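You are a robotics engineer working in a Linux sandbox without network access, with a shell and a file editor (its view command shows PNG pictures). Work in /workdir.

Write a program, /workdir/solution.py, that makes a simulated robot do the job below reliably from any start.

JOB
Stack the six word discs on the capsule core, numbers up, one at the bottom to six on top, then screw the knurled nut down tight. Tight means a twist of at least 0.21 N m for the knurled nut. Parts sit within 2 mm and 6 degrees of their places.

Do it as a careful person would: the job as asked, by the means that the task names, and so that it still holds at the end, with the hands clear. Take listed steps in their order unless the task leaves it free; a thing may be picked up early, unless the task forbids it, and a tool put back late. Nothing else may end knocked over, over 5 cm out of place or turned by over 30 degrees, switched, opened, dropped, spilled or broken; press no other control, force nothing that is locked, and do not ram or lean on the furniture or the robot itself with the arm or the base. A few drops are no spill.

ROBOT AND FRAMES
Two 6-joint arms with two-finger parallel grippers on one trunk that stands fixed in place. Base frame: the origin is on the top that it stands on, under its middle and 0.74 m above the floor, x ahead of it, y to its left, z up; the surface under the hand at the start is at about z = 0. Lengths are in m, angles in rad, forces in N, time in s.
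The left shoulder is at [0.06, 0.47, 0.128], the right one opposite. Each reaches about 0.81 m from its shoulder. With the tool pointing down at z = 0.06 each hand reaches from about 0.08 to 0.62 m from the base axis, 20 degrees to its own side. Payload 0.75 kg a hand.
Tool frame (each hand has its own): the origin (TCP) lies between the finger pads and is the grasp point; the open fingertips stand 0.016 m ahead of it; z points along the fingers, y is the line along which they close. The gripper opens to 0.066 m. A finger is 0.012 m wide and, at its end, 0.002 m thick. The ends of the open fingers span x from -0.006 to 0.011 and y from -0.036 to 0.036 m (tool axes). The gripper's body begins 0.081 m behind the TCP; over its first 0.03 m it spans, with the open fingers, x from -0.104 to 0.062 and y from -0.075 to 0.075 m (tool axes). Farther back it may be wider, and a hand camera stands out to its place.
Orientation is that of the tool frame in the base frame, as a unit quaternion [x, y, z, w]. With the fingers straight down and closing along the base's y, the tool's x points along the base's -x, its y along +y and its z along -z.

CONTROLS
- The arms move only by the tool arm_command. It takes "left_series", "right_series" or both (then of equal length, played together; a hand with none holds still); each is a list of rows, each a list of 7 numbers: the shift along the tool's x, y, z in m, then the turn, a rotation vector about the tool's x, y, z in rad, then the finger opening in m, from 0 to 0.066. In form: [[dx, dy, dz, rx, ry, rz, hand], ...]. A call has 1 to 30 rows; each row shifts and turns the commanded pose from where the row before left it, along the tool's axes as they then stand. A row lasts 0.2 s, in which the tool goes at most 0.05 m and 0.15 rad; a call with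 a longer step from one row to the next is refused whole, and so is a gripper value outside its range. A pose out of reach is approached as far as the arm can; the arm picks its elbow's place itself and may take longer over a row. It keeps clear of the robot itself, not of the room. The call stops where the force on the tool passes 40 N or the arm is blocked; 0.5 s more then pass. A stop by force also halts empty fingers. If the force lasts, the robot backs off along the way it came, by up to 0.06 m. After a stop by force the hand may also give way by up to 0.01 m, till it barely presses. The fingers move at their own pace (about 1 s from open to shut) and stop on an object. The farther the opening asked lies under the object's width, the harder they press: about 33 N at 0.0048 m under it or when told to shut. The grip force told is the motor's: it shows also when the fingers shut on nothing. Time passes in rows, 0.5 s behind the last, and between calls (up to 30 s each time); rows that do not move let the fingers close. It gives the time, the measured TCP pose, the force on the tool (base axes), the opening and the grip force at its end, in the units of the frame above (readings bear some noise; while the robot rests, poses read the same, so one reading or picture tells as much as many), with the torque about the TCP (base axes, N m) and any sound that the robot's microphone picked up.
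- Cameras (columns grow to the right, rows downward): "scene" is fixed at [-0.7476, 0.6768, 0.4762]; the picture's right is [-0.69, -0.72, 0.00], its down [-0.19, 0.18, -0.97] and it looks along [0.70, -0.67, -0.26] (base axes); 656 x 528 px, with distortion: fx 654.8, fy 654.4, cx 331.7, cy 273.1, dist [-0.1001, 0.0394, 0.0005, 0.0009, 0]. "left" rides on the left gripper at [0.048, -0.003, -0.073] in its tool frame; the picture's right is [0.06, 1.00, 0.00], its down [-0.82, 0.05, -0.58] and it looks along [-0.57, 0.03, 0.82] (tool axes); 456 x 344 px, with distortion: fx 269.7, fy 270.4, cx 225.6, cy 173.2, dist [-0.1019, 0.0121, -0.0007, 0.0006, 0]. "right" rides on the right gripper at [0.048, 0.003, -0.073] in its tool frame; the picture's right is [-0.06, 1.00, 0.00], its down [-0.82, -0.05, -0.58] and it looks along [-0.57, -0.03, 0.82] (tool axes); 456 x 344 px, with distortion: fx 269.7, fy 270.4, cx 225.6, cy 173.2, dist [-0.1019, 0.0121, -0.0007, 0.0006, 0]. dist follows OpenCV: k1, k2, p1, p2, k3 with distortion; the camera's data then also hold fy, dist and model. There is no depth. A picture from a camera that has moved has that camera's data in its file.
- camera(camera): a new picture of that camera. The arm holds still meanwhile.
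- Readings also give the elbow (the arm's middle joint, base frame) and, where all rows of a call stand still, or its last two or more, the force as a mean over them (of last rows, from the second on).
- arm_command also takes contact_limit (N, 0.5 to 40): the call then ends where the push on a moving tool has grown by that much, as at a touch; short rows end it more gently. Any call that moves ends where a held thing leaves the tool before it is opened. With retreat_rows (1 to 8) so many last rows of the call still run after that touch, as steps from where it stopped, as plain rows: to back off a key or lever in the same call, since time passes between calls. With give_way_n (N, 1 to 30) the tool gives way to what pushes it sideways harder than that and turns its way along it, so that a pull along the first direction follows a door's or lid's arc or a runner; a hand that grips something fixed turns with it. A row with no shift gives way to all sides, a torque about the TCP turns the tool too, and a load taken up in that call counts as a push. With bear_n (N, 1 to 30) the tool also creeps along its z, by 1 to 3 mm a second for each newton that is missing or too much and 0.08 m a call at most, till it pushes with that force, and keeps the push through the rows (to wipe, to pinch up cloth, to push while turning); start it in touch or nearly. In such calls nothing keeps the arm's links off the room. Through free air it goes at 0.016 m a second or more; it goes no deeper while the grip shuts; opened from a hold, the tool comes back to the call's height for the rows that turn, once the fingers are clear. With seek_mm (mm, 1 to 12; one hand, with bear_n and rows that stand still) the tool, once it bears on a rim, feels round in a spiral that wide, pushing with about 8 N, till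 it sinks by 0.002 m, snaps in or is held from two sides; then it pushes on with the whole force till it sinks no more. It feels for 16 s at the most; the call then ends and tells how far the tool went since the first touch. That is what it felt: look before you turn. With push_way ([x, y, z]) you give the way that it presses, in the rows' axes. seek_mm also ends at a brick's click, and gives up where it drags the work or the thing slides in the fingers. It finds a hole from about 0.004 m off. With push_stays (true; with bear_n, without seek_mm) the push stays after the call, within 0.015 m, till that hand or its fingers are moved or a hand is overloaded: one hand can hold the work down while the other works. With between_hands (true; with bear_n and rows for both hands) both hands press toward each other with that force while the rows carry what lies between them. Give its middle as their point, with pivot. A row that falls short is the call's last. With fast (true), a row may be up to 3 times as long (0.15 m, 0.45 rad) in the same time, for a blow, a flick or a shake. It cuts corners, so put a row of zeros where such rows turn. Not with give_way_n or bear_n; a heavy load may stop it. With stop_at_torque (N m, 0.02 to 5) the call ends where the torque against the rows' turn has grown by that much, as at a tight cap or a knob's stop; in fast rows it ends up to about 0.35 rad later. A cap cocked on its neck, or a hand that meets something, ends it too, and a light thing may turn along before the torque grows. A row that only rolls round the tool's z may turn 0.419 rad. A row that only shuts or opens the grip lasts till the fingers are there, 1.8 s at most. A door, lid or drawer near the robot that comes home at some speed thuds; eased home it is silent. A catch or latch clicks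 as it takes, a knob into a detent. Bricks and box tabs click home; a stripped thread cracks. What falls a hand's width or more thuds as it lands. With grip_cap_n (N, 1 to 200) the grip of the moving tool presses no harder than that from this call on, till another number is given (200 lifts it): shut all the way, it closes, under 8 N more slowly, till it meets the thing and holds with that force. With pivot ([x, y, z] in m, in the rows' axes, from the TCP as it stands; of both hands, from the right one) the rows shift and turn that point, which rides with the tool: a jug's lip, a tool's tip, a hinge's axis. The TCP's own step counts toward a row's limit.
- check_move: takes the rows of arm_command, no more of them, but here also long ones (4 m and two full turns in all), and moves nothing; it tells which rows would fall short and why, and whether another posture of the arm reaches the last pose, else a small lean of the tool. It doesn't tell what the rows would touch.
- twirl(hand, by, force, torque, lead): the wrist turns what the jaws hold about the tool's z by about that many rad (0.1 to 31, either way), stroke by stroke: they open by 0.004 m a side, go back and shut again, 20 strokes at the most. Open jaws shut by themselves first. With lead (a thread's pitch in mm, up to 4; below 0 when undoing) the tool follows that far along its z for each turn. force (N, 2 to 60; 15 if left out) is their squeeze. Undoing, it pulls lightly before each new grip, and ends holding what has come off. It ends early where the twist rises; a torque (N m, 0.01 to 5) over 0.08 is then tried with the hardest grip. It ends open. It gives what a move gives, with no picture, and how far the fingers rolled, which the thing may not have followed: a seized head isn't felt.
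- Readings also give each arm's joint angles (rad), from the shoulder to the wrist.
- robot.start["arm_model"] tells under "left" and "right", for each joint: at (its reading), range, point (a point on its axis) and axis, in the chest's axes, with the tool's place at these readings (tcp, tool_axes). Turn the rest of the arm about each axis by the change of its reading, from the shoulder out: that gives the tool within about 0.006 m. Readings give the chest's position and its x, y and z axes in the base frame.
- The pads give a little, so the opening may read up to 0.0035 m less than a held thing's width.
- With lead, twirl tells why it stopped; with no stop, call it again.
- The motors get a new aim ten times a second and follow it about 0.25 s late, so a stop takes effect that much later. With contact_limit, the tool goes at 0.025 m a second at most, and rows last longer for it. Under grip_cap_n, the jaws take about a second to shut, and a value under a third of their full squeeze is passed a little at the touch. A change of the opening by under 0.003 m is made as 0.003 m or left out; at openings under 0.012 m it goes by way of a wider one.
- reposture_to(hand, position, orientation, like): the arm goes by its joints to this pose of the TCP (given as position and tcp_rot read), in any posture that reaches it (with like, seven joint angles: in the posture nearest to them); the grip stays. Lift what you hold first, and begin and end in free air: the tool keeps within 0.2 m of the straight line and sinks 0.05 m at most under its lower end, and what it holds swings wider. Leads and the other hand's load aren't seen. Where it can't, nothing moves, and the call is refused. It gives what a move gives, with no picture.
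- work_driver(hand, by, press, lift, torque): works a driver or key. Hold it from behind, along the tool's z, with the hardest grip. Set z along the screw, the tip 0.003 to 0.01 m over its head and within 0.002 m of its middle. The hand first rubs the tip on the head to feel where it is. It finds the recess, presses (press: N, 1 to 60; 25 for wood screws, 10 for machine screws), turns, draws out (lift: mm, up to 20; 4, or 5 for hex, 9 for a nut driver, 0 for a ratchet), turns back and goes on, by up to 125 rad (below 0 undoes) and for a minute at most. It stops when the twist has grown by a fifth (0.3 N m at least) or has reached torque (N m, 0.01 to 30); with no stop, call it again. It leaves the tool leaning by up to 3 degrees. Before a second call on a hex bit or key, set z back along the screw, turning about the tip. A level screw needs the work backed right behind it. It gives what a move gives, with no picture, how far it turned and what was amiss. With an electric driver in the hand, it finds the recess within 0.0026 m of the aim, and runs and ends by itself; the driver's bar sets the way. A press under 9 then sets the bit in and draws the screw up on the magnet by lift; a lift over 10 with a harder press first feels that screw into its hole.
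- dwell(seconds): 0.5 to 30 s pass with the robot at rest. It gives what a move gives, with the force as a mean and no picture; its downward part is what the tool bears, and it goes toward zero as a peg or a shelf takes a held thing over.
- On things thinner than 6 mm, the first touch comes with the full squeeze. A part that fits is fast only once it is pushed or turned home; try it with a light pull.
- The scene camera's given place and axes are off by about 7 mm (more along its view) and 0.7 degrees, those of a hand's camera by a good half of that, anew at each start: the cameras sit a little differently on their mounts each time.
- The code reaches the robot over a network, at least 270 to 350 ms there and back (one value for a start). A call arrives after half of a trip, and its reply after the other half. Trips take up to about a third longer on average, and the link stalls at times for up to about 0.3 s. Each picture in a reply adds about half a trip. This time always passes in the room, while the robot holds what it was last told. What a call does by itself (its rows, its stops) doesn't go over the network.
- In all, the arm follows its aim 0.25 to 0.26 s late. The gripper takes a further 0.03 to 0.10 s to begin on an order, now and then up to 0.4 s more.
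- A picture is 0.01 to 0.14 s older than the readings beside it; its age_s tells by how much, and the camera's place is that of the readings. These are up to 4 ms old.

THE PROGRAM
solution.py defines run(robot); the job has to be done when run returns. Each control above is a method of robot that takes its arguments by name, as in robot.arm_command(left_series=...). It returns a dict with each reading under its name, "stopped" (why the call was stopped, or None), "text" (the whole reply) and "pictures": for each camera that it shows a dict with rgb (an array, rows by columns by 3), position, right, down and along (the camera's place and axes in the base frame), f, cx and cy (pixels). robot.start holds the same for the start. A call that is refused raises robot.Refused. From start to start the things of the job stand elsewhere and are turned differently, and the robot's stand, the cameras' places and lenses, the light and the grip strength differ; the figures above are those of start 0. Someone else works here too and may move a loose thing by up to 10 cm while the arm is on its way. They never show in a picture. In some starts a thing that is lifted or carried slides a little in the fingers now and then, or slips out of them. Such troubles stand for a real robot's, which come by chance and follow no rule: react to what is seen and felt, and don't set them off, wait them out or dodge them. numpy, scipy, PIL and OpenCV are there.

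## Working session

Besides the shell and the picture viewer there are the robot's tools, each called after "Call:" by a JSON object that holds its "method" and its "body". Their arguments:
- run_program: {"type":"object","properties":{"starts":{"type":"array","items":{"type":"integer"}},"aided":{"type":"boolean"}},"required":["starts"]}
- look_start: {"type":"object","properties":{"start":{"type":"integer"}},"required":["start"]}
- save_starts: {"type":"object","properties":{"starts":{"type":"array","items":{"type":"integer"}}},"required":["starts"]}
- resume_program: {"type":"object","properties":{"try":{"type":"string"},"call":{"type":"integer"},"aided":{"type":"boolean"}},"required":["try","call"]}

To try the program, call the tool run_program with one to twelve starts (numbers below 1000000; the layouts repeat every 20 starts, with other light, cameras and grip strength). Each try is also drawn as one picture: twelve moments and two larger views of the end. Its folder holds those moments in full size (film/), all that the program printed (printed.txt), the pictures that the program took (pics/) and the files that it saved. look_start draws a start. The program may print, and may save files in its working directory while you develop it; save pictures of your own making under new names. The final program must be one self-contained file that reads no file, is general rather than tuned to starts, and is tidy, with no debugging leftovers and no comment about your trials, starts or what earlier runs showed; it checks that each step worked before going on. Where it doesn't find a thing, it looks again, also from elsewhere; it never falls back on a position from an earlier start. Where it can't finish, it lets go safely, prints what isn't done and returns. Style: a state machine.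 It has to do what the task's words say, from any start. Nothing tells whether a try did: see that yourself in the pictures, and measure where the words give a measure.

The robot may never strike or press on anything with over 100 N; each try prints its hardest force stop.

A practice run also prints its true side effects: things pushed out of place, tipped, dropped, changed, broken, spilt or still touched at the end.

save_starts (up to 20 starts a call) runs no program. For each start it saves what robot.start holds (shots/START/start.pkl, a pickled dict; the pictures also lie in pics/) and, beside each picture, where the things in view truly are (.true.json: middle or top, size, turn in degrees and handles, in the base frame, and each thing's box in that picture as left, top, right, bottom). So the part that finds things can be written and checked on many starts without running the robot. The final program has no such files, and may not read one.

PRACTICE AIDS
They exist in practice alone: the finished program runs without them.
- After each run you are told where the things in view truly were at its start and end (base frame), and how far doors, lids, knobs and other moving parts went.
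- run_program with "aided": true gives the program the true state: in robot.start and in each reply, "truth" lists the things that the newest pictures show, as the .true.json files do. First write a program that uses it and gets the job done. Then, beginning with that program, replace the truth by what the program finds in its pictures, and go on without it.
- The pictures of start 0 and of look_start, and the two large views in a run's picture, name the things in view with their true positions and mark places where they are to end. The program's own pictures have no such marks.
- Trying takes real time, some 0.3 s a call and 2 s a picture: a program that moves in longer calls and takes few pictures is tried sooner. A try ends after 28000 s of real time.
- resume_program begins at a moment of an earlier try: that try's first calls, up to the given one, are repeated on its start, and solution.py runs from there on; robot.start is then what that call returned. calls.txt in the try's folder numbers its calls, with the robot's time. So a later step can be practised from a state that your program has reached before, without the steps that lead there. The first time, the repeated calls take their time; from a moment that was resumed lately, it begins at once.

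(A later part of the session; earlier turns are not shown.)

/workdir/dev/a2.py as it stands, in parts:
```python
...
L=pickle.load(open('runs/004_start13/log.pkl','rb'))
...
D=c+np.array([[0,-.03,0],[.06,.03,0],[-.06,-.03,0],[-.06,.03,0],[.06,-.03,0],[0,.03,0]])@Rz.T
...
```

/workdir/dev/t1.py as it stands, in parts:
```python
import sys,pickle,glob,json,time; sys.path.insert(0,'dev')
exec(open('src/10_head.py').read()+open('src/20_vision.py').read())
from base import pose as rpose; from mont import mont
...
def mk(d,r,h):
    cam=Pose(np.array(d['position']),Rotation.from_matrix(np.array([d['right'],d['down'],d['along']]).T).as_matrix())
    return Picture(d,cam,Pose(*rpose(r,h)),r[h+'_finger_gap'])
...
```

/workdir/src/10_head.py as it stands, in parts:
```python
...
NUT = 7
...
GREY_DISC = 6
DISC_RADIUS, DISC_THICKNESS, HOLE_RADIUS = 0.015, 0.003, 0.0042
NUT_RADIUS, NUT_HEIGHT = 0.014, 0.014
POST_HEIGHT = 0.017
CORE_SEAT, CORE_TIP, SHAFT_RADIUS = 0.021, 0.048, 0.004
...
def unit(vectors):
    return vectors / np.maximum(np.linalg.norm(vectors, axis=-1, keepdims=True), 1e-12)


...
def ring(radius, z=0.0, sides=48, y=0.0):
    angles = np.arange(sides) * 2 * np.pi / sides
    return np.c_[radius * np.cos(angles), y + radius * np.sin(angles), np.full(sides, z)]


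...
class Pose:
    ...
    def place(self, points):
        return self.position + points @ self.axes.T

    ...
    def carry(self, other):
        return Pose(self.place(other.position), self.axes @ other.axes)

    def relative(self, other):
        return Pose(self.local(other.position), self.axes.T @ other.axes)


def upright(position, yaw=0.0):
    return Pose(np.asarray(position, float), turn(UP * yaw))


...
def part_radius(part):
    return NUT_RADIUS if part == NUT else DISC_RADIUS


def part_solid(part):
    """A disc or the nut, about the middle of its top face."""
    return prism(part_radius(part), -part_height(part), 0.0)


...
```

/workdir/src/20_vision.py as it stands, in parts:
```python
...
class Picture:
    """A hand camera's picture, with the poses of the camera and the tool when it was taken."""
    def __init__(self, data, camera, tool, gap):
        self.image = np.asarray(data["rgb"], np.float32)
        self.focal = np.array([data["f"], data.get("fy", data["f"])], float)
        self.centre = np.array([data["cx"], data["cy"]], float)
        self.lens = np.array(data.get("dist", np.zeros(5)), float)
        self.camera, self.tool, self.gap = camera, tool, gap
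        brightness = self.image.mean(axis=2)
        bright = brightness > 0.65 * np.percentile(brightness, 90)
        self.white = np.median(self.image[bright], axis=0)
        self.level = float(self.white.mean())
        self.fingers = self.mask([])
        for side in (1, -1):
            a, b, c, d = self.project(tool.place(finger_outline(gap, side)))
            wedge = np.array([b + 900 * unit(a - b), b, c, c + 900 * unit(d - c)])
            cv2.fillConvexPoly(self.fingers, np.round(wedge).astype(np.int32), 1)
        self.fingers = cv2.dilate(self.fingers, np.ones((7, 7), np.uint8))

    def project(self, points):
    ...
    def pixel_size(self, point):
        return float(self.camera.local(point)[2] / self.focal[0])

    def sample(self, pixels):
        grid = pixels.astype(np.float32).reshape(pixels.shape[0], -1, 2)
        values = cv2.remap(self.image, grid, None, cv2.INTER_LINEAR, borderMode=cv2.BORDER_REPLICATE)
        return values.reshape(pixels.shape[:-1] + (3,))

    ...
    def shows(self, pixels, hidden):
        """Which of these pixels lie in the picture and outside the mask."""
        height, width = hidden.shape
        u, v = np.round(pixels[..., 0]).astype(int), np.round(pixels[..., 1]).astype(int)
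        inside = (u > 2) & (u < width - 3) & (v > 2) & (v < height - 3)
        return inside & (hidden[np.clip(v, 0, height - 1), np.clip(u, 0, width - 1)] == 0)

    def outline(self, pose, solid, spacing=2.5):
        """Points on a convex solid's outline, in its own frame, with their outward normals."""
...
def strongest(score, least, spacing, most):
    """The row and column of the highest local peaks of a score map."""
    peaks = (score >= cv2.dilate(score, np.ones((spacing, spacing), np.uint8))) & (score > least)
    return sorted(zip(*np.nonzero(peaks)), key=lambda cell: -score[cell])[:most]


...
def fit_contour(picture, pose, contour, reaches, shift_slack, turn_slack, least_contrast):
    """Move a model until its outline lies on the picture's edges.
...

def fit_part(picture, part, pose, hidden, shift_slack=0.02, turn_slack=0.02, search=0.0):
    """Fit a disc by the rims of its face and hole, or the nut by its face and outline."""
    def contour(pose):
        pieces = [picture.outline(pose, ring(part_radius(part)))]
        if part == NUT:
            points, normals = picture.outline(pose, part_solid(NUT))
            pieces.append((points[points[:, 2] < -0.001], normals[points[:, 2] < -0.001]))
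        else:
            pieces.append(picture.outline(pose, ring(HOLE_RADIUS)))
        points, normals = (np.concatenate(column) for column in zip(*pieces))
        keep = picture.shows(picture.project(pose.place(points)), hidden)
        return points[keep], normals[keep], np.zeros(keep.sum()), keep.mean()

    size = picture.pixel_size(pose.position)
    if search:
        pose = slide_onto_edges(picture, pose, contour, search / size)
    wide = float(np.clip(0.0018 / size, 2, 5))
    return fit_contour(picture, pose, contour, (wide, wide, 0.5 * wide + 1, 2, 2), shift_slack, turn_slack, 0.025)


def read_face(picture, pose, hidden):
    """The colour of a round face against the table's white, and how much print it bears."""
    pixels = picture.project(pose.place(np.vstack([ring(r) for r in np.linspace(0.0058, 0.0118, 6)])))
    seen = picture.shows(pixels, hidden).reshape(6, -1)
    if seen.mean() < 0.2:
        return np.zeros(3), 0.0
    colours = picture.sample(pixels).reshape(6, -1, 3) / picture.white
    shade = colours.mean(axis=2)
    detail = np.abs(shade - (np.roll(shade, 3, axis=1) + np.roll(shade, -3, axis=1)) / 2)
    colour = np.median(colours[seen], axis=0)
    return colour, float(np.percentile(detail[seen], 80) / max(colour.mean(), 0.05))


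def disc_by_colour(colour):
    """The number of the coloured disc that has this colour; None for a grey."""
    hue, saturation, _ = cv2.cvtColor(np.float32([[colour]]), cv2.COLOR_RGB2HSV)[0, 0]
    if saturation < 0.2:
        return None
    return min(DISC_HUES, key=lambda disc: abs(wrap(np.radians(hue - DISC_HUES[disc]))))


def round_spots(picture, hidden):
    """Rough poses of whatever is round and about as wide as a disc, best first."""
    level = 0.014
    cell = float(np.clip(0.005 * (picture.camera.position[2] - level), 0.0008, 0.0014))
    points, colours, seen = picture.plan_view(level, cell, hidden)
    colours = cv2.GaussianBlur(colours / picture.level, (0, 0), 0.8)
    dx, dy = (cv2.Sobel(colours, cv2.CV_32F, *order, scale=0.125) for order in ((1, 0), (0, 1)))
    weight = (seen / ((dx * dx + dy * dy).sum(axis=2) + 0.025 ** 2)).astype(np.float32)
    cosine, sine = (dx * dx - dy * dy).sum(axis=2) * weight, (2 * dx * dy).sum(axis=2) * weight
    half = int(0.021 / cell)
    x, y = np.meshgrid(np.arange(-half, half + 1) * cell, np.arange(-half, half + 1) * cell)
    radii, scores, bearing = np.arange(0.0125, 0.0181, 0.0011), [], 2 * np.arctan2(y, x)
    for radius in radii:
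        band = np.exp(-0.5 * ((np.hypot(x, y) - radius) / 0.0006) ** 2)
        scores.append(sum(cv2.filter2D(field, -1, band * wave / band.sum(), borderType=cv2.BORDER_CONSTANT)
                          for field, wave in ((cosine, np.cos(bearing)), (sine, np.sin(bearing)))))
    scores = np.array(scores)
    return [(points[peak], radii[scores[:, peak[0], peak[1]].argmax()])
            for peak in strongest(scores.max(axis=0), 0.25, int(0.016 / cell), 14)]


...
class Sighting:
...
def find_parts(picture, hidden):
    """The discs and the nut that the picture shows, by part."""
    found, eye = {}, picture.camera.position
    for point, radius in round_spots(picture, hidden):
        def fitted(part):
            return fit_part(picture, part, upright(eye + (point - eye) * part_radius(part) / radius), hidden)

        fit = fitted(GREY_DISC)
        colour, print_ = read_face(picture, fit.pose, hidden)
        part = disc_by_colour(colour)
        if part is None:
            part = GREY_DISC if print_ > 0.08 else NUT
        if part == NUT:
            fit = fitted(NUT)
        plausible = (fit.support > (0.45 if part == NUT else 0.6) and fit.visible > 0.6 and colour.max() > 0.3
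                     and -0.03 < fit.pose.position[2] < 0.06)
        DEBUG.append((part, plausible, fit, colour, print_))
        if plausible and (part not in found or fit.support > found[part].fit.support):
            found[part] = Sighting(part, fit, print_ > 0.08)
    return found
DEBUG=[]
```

View /workdir/dev/m.png

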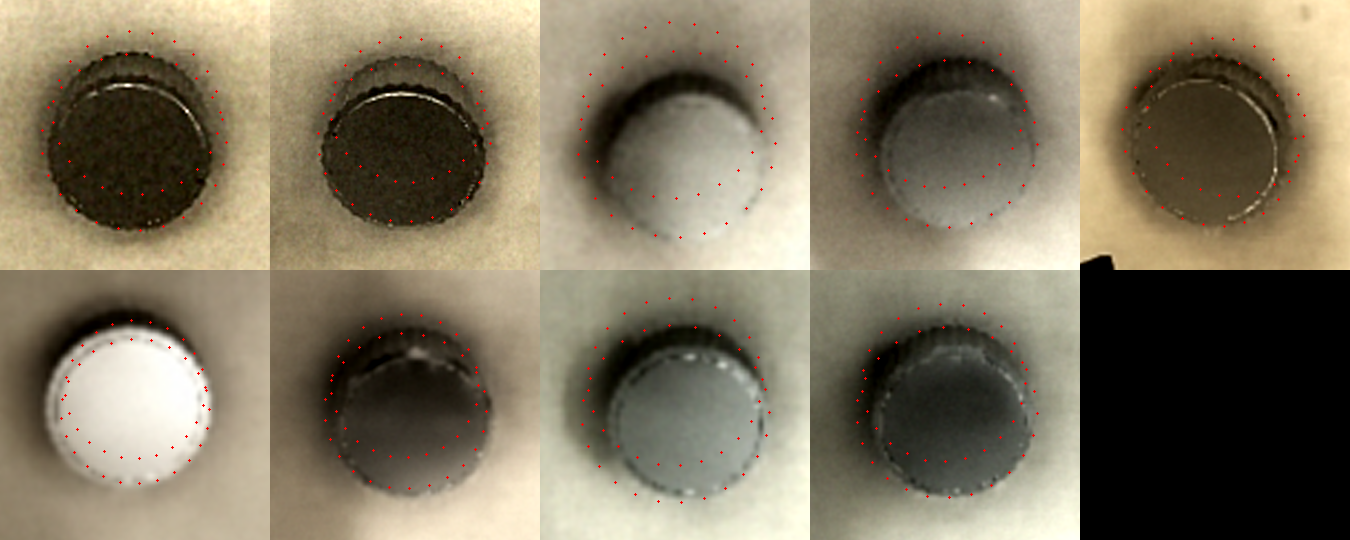

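```bash
cd /workdir; python3 - <<'E'
s=open('src/20_vision.py').read()
a=s.index('def fit_part(');b=s.index('def read_face')
s=s[:a]+'''def part_contour(picture, part, pose, hidden):
    """The rim of the top face and, for a disc, that of its hole; for the nut, its wall's outline."""
    pieces = [picture.outline(pose, ring(RIM_RADIUS[part == NUT]))]
    if part == NUT:
        points, normals = picture.outline(pose, part_solid(NUT))
        pieces.append((points[points[:, 2] < -0.001], normals[points[:, 2] < -0.001]))
    else:
        pieces.append(picture.outline(pose, ring(HOLE_RADIUS)))
    points, normals = (np.concatenate(column) for column in zip(*pieces))
    keep = picture.shows(picture.project(pose.place(points)), hidden)
    return points[keep], normals[keep], np.zeros(keep.sum()), keep.mean()


def search_part(picture, part, pose, hidden, across, along):
    """Try a part at all places within these distances across and along the line of sight."""
    points, normals, _, _ = part_contour(picture, part, pose, hidden)
    if len(points) < 12:
        return pose
    size, sight = picture.pixel_size(pose.position), unit(pose.position - picture.camera.position)
    middle = picture.project(pose.position)
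    spokes = picture.project(pose.place(points)) - middle
    distance = np.linalg.norm(pose.position - picture.camera.position)
    step = max(0.8, across / size / 12)
    steps = np.arange(-int(across / size / step), int(across / size / step) + 1) * step
    shifts = np.stack(np.meshgrid(steps, steps), axis=-1).reshape(-1, 1, 2)
    best = (-1.0, pose)
    for farther in np.linspace(-along, along, 2 * int(along / distance * np.abs(spokes).max() / 0.7) + 3):
        pixels = middle + spokes * distance / (distance + farther) + shifts
        change = picture.sample(pixels + normals, True) - picture.sample(pixels - normals, True)
        change = cv2.blur(change, (3, 1))
        score = np.tanh(np.linalg.norm(change, axis=2) / (0.12 * picture.level)).mean(axis=1)
        if score.max() > best[0]:
            shift = picture.camera.axes[:, :2] @ shifts[score.argmax(), 0] * size * (1 + farther / distance)
            best = (score.max(), Pose(pose.position + sight * farther + shift, pose.axes))
    return best[1]


def fit_part(picture, part, pose, hidden, across, along, turn_slack=0.01):
    """Fit a disc or the nut near this pose of its top face."""
    pose = search_part(picture, part, pose, hidden, across, along)
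    return fit_contour(picture, pose, lambda pose: part_contour(picture, part, pose, hidden),
                       (2, 1.5, 1.5), 0.003, turn_slack, 0.02)


'''+s[b:]
s=s.replace('''    def sample(self, pixels):
        grid = pixels.astype(np.float32).reshape(pixels.shape[0], -1, 2)
        values = cv2.remap(self.image, grid,''','''    def sample(self, pixels, crisp=False):
        """The colours at these pixels; if crisp, less the soft shading around them."""
        grid = pixels.astype(np.float32).reshape(pixels.shape[0], -1, 2)
        values = cv2.remap(self.crisp if crisp else self.image, grid,''')
s=s.replace('''        self.focal =''','''        self.crisp = self.image - cv2.GaussianBlur(self.image, (0, 0), 3.0)
        self.focal =''')
s=s.replace('''            return fit_part(picture, part, upright(eye + (point - eye) * part_radius(part) / radius), hidden)
''','''            across = 0.005 if part == NUT else 0.002
            return fit_part(picture, part, upright(point), hidden, across, 0.17 * np.linalg.norm(point - eye))
''')
s=s.replace("for point, radius in round_spots","for point in round_spots")
s=s.replace('''    scores = np.array(scores)
    return [(points[peak], radii[scores[:, peak[0], peak[1]].argmax()])
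            for peak in strongest(scores.max(axis=0), 0.25, int(0.016 / cell), 14)]''','''    return [points[peak] for peak in strongest(np.max(scores, axis=0), 0.25, int(0.016 / cell), 14)]''')
s=s.replace('''        fit = fitted(GREY_DISC)
        colour, print_ = read_face(picture, fit.pose, hidden)
        part = disc_by_colour(colour)
        if part is None:
            part = GREY_DISC if print_ > 0.08 else NUT
        if part == NUT:
            fit = fitted(NUT)
''','''        fit = fitted(GREY_DISC)
        colour, print_ = read_face(picture, fit.pose, hidden)
        part = disc_by_colour(colour)
        if part is None:
            part = GREY_DISC if print_ > 0.08 and fit.support > 0.7 else NUT
        if part == NUT:
            fit = fitted(NUT)
            colour, print_ = read_face(picture, fit.pose, hidden)
''')
open('src/20_vision.py','w').write(s)
s=open('src/10_head.py').read()
s=s.replace("POST_HEIGHT","RIM_RADIUS = (0.015, 0.0137)\nPOST_HEIGHT",1)
open('src/10_head.py','w').write(s)
E
python3 dev/t3.py
cat > dev/t4.py <<'E'
import sys; sys.path.insert(0,'dev')
from t1 import *
import a2
PN=pickle.load(open('dev/pnp4.pkl','rb'));E={}
for i in list(PN)[:16]:
    r=a2.L[i][1];p=mk(r['pictures']['left'],r['last'],'left');p=Picture(r['pictures']['left'],Pose(*PN[i]),Pose(*PN[i]).carry(p.camera.relative(p.tool)),p.gap)
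    DEBUG.clear()
    for k,s in find_parts(p,p.fingers).items():
        if k<7:
            u=a2.D[k-1]-p.camera.position;e=s.fit.pose.position-a2.D[k-1];d=np.linalg.norm(u);u/=d
            E.setdefault(k,[]).append('%d/%d:%.1f,%.1f'%(d*1000,np.degrees(np.arccos(-u[2])),e@u*1000,np.linalg.norm(e-u*(e@u))*1000))
for k in E:print(k,*E[k])
E
python3 dev/t4.py | tail -6
```

```text
003_start1 7 [(7, np.True_, 0.87, array([39.5, 39.7, 39.3], dtype=float32), 0.061)]
003_start1 9 [(7, np.True_, 0.86, array([37.9, 38. , 37.5], dtype=float32), 0.064)]
005_start0 31 [(7, np.True_, 0.74, array([77.2, 77.7, 79.1], dtype=float32), 0.031)]
005_start0 33 [(7, np.True_, 0.71, array([57.4, 58. , 58.8], dtype=float32), 0.035)]
005_start2 31 [(7, np.True_, 0.69, array([45.2, 45.5, 45.2], dtype=float32), 0.02)]
005_start3 31 [(7, np.True_, 0.96, array([115.1, 118.4, 126.1], dtype=float32), 0.014)]
005_start3 33 [(7, np.True_, 0.51, array([39.8, 40.2, 41. ], dtype=float32), 0.056)]
005_start5 31 [(7, np.True_, 0.83, array([64.7, 66.5, 68.2], dtype=float32), 0.026)]
005_start5 33 [(7, np.True_, 0.74, array([38.9, 39.8, 41.1], dtype=float32), 0.039)]
6 236/21:-1.7,0.0 186/21:-1.1,0.0 223/15:-1.4,0.0 177/11:-10.9,83.6 222/15:-1.7,0.0 176/11:-1.3,0.0 228/22:-2.3,0.0 199/29:-0.7,0.1 173/28:-1.5,0.0 172/28:-1.5,0.0 171/28:-1.4,0.0 170/28:-1.5,0.0 170/28:-1.6,0.0 169/28:-1.4,0.0 169/28:-1.5,0.0 169/28:-1.9,0.0
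1 223/10:-1.4,0.0 217/6:-0.5,0.1 231/22:-1.6,0.0 190/24:-1.6,0.0 234/42:0.0,0.3 168/25:-0.8,0.0 168/25:-0.7,0.0 168/25:-1.3,0.0 167/26:-1.4,0.0 167/26:-0.6,0.0 167/26:-0.6,0.0 167/26:-1.2,0.0 167/26:-0.5,0.0
5 222/8:-1.3,0.0 231/21:-1.5,0.0 271/38:5.3,0.5 237/43:-0.3,0.3 201/40:-0.1,0.0 200/41:0.2,0.1 200/41:-4.6,0.4 201/41:0.2,0.1
3 240/23:-0.9,0.0 219/9:-55.8,257.0 251/32:-0.8,0.3
2 235/20:-1.5,0.0 182/18:-0.7,0.0 237/24:-1.3,0.1 189/23:-0.7,0.0 244/28:-2.4,0.1 196/28:-0.6,0.0 247/31:-2.1,0.1 203/31:-0.4,0.0 205/41:-0.2,0.1 204/42:0.1,0.1 204/42:-3.1,0.1 203/42:-0.5,0.2 203/42:-3.1,0.2 202/42:0.2,0.0 202/42:-0.5,0.1 202/42:-0.5,0.2
4 252/29:-1.5,0.0 207/33:-0.4,0.0 225/16:-1.1,0.0 224/19:-0.6,0.0 213/35:0.3,0.0 159/16:-0.9,0.0 158/16:-1.0,0.0 156/15:-0.8,0.0 155/15:-0.9,0.0 154/14:-0.7,0.0 153/14:-0.8,0.0 153/14:-0.8,0.0 154/14:-0.9,0.0
```

View /workdir/dev/m.png

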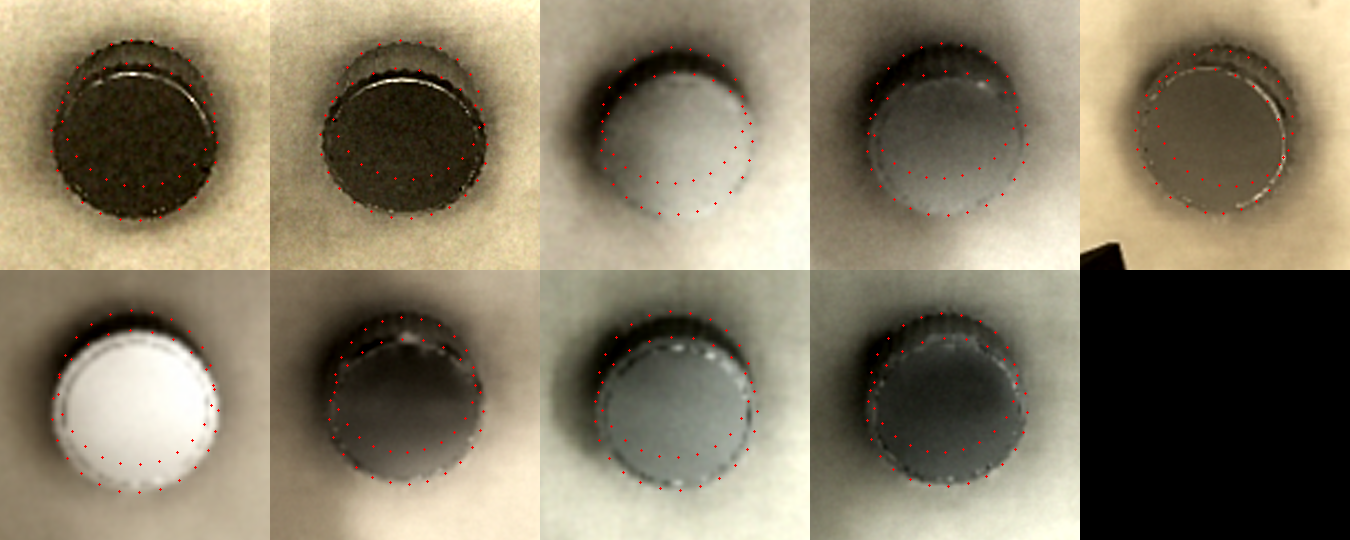

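```bash
cd /workdir && ls -la . src dev runs && cat src/10_head.py
```

```text
.:
total 36
drwxr-xr-x  8 agent agent 4096 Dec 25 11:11 .
drwxr-xr-x 22 root  root  4096 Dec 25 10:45 ..
drwxr-xr-x  2 agent agent 4096 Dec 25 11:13 dev
drwxr-xr-x  2 agent agent 4096 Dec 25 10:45 pics
drwxr-xr-x  9 agent agent 4096 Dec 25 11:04 runs
drwxr-xr-x 22 agent agent 4096 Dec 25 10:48 shots
-rw-r--r--  1 agent agent 3548 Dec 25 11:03 solution.py
drwxr-xr-x  2 agent agent 4096 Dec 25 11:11 src
drwxr-xr-x  3 agent agent 4096 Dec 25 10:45 start0

dev:
total 11116
drwxr-xr-x 2 agent agent    4096 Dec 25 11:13 .
drwxr-xr-x 8 agent agent    4096 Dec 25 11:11 ..
-rw-r--r-- 1 agent agent     516 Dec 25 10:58 a1.py
-rw-r--r-- 1 agent agent    2695 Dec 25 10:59 a2.py
-rw-r--r-- 1 agent agent    5371 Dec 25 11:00 a3.py
-rw-r--r-- 1 agent agent    1156 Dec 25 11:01 a4.py
-rw-r--r-- 1 agent agent     705 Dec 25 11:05 a5.py
-rw-r--r-- 1 agent agent    3177 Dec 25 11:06 a6.py
-rw-r--r-- 1 agent agent     527 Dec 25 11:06 a7.py
-rw-r--r-- 1 agent agent    1940 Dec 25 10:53 base.py
-rw-r--r-- 1 agent agent    3934 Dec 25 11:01 hold4.pkl
-rw-r--r-- 1 agent agent    1129 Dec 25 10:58 kin.py
-rw-r--r-- 1 agent agent     833 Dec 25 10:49 lay.py
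-rw-r--r-- 1 agent agent  761176 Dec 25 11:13 m.png
-rw-r--r-- 1 agent agent  840449 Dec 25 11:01 m2.png
-rw-r--r-- 1 agent agent     803 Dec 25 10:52 mont.py
-rw-r--r-- 1 agent agent    8418 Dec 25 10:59 pnp4.pkl
-rw-r--r-- 1 agent agent 1855640 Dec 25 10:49 sc0.png
-rw-r--r-- 1 agent agent 1948858 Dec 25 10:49 sc12.png
-rw-r--r-- 1 agent agent 1945867 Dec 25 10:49 sc16.png
-rw-r--r-- 1 agent agent 2020171 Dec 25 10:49 sc4.png
-rw-r--r-- 1 agent agent 1897711 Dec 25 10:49 sc8.png
-rw-r--r-- 1 agent agent    1471 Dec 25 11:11 t1.py
-rw-r--r-- 1 agent agent    1342 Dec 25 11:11 t2.py
-rw-r--r-- 1 agent agent    1305 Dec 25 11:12 t3.py
-rw-r--r-- 1 agent agent     637 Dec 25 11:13 t4.py
-rw-r--r-- 1 agent agent    1325 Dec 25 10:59 vis.py

runs:
total 36
drwxr-xr-x 9 agent agent 4096 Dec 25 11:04 .
drwxr-xr-x 8 agent agent 4096 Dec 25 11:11 ..
drwxr-xr-x 3 agent agent 4096 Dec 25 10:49 002_start1
drwxr-xr-x 4 agent agent 4096 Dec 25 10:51 003_start1
drwxr-xr-x 4 agent agent 4096 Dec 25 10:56 004_start13
drwxr-xr-x 4 agent agent 4096 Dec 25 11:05 005_start0
drwxr-xr-x 4 agent agent 4096 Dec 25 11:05 005_start2
drwxr-xr-x 4 agent agent 4096 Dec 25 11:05 005_start3
drwxr-xr-x 4 agent agent 4096 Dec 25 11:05 005_start5

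src:
total 32
drwxr-xr-x 2 agent agent  4096 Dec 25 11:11 .
drwxr-xr-x 8 agent agent  4096 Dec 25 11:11 ..
-rw-r--r-- 1 agent agent  3586 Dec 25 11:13 10_head.py
-rw-r--r-- 1 agent agent 18852 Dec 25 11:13 20_vision.py
"""Stack the six word discs on the capsule core, then screw the knurled nut down tight.

The hand cameras find every part by fitting its outline. Each grasp and each placement is
measured against the fingers in the same picture, so errors of the arm's readings drop out.
Lengths are in metres and angles in radians.
"""
from dataclasses import dataclass

import cv2
import numpy as np
from scipy.spatial.transform import Rotation

UP = np.array([0.0, 0.0, 1.0])

# The parts. Discs go by their numbers, one to six; the leaflet gives the colour of each.
NUT = 7
DISC_HUES = {1: 42.0, 2: 275.0, 3: 213.0, 4: 130.0, 5: 345.0}
GREY_DISC = 6
DISC_RADIUS, DISC_THICKNESS, HOLE_RADIUS = 0.015, 0.003, 0.0042
NUT_RADIUS, NUT_HEIGHT = 0.014, 0.014
RIM_RADIUS = (0.015, 0.0137)
POST_HEIGHT = 0.017
CORE_SEAT, CORE_TIP, SHAFT_RADIUS = 0.021, 0.048, 0.004

# The gripper: widest opening, fingertips ahead of the TCP, and the outline of a fingertip
# as (x, y beyond the pad's face, z) in the tool frame.
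WIDE_OPEN = 0.066
FINGERTIP = 0.016
FINGER_OUTLINE = np.array([[0.0099, 0.0053, 0.008], [0.0088, 0.0001, 0.016],
                           [-0.0016, 0.0001, 0.016], [-0.0038, 0.0001, 0.0038]])

# The part of the table that is searched: x from, x to, y from, y to.
WORK_AREA = (-0.04, 0.47, -0.46, 0.46)


# ---------------------------------------------------------------- geometry

def turn(vector):
    return cv2.Rodrigues(np.asarray(vector, float))[0]


def turn_vector(matrix):
    return Rotation.from_matrix(matrix).as_rotvec()


def unit(vectors):
    return vectors / np.maximum(np.linalg.norm(vectors, axis=-1, keepdims=True), 1e-12)


def flat_distance(a, b):
    return float(np.hypot(a[0] - b[0], a[1] - b[1]))


def wrap(angle):
    return (angle + np.pi) % (2 * np.pi) - np.pi


def slant(axes):
    """The angle between a part's own z axis and the vertical."""
    return float(np.arccos(np.clip(axes[2, 2], -1, 1)))


def ring(radius, z=0.0, sides=48, y=0.0):
    angles = np.arange(sides) * 2 * np.pi / sides
    return np.c_[radius * np.cos(angles), y + radius * np.sin(angles), np.full(sides, z)]


def prism(radius, bottom, top, sides=48, y=0.0):
    return np.vstack([ring(radius, bottom, sides, y), ring(radius, top, sides, y)])


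def box(xs, ys, zs):
    return np.array([[x, y, z] for x in xs for y in ys for z in zs])


@dataclass
class Pose:
    position: np.ndarray
    axes: np.ndarray

    def place(self, points):
        return self.position + points @ self.axes.T

    def local(self, points):
        return (points - self.position) @ self.axes

    def carry(self, other):
        return Pose(self.place(other.position), self.axes @ other.axes)

    def relative(self, other):
        return Pose(self.local(other.position), self.axes.T @ other.axes)


def upright(position, yaw=0.0):
    return Pose(np.asarray(position, float), turn(UP * yaw))


# The holder of the core, about the core's axis on the table: plate, flange, hex collar; bolts.
HOLDER_SOLIDS = [box((-0.012, 0.012), (-0.044, 0.044), (0.0, 0.003)), prism(0.026, 0.0, 0.008),
                 prism(0.02656, 0.008, 0.0182, 6)]
HOLDER_BOLTS = [ring(0.0045, 0.006, 24, y) for y in (-0.0342, 0.0342)]


def part_height(part):
    return NUT_HEIGHT if part == NUT else DISC_THICKNESS


def part_radius(part):
    return NUT_RADIUS if part == NUT else DISC_RADIUS


def part_solid(part):
    """A disc or the nut, about the middle of its top face."""
    return prism(part_radius(part), -part_height(part), 0.0)


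def part_name(part):
    return "the knurled nut" if part == NUT else f"disc {part}"
```

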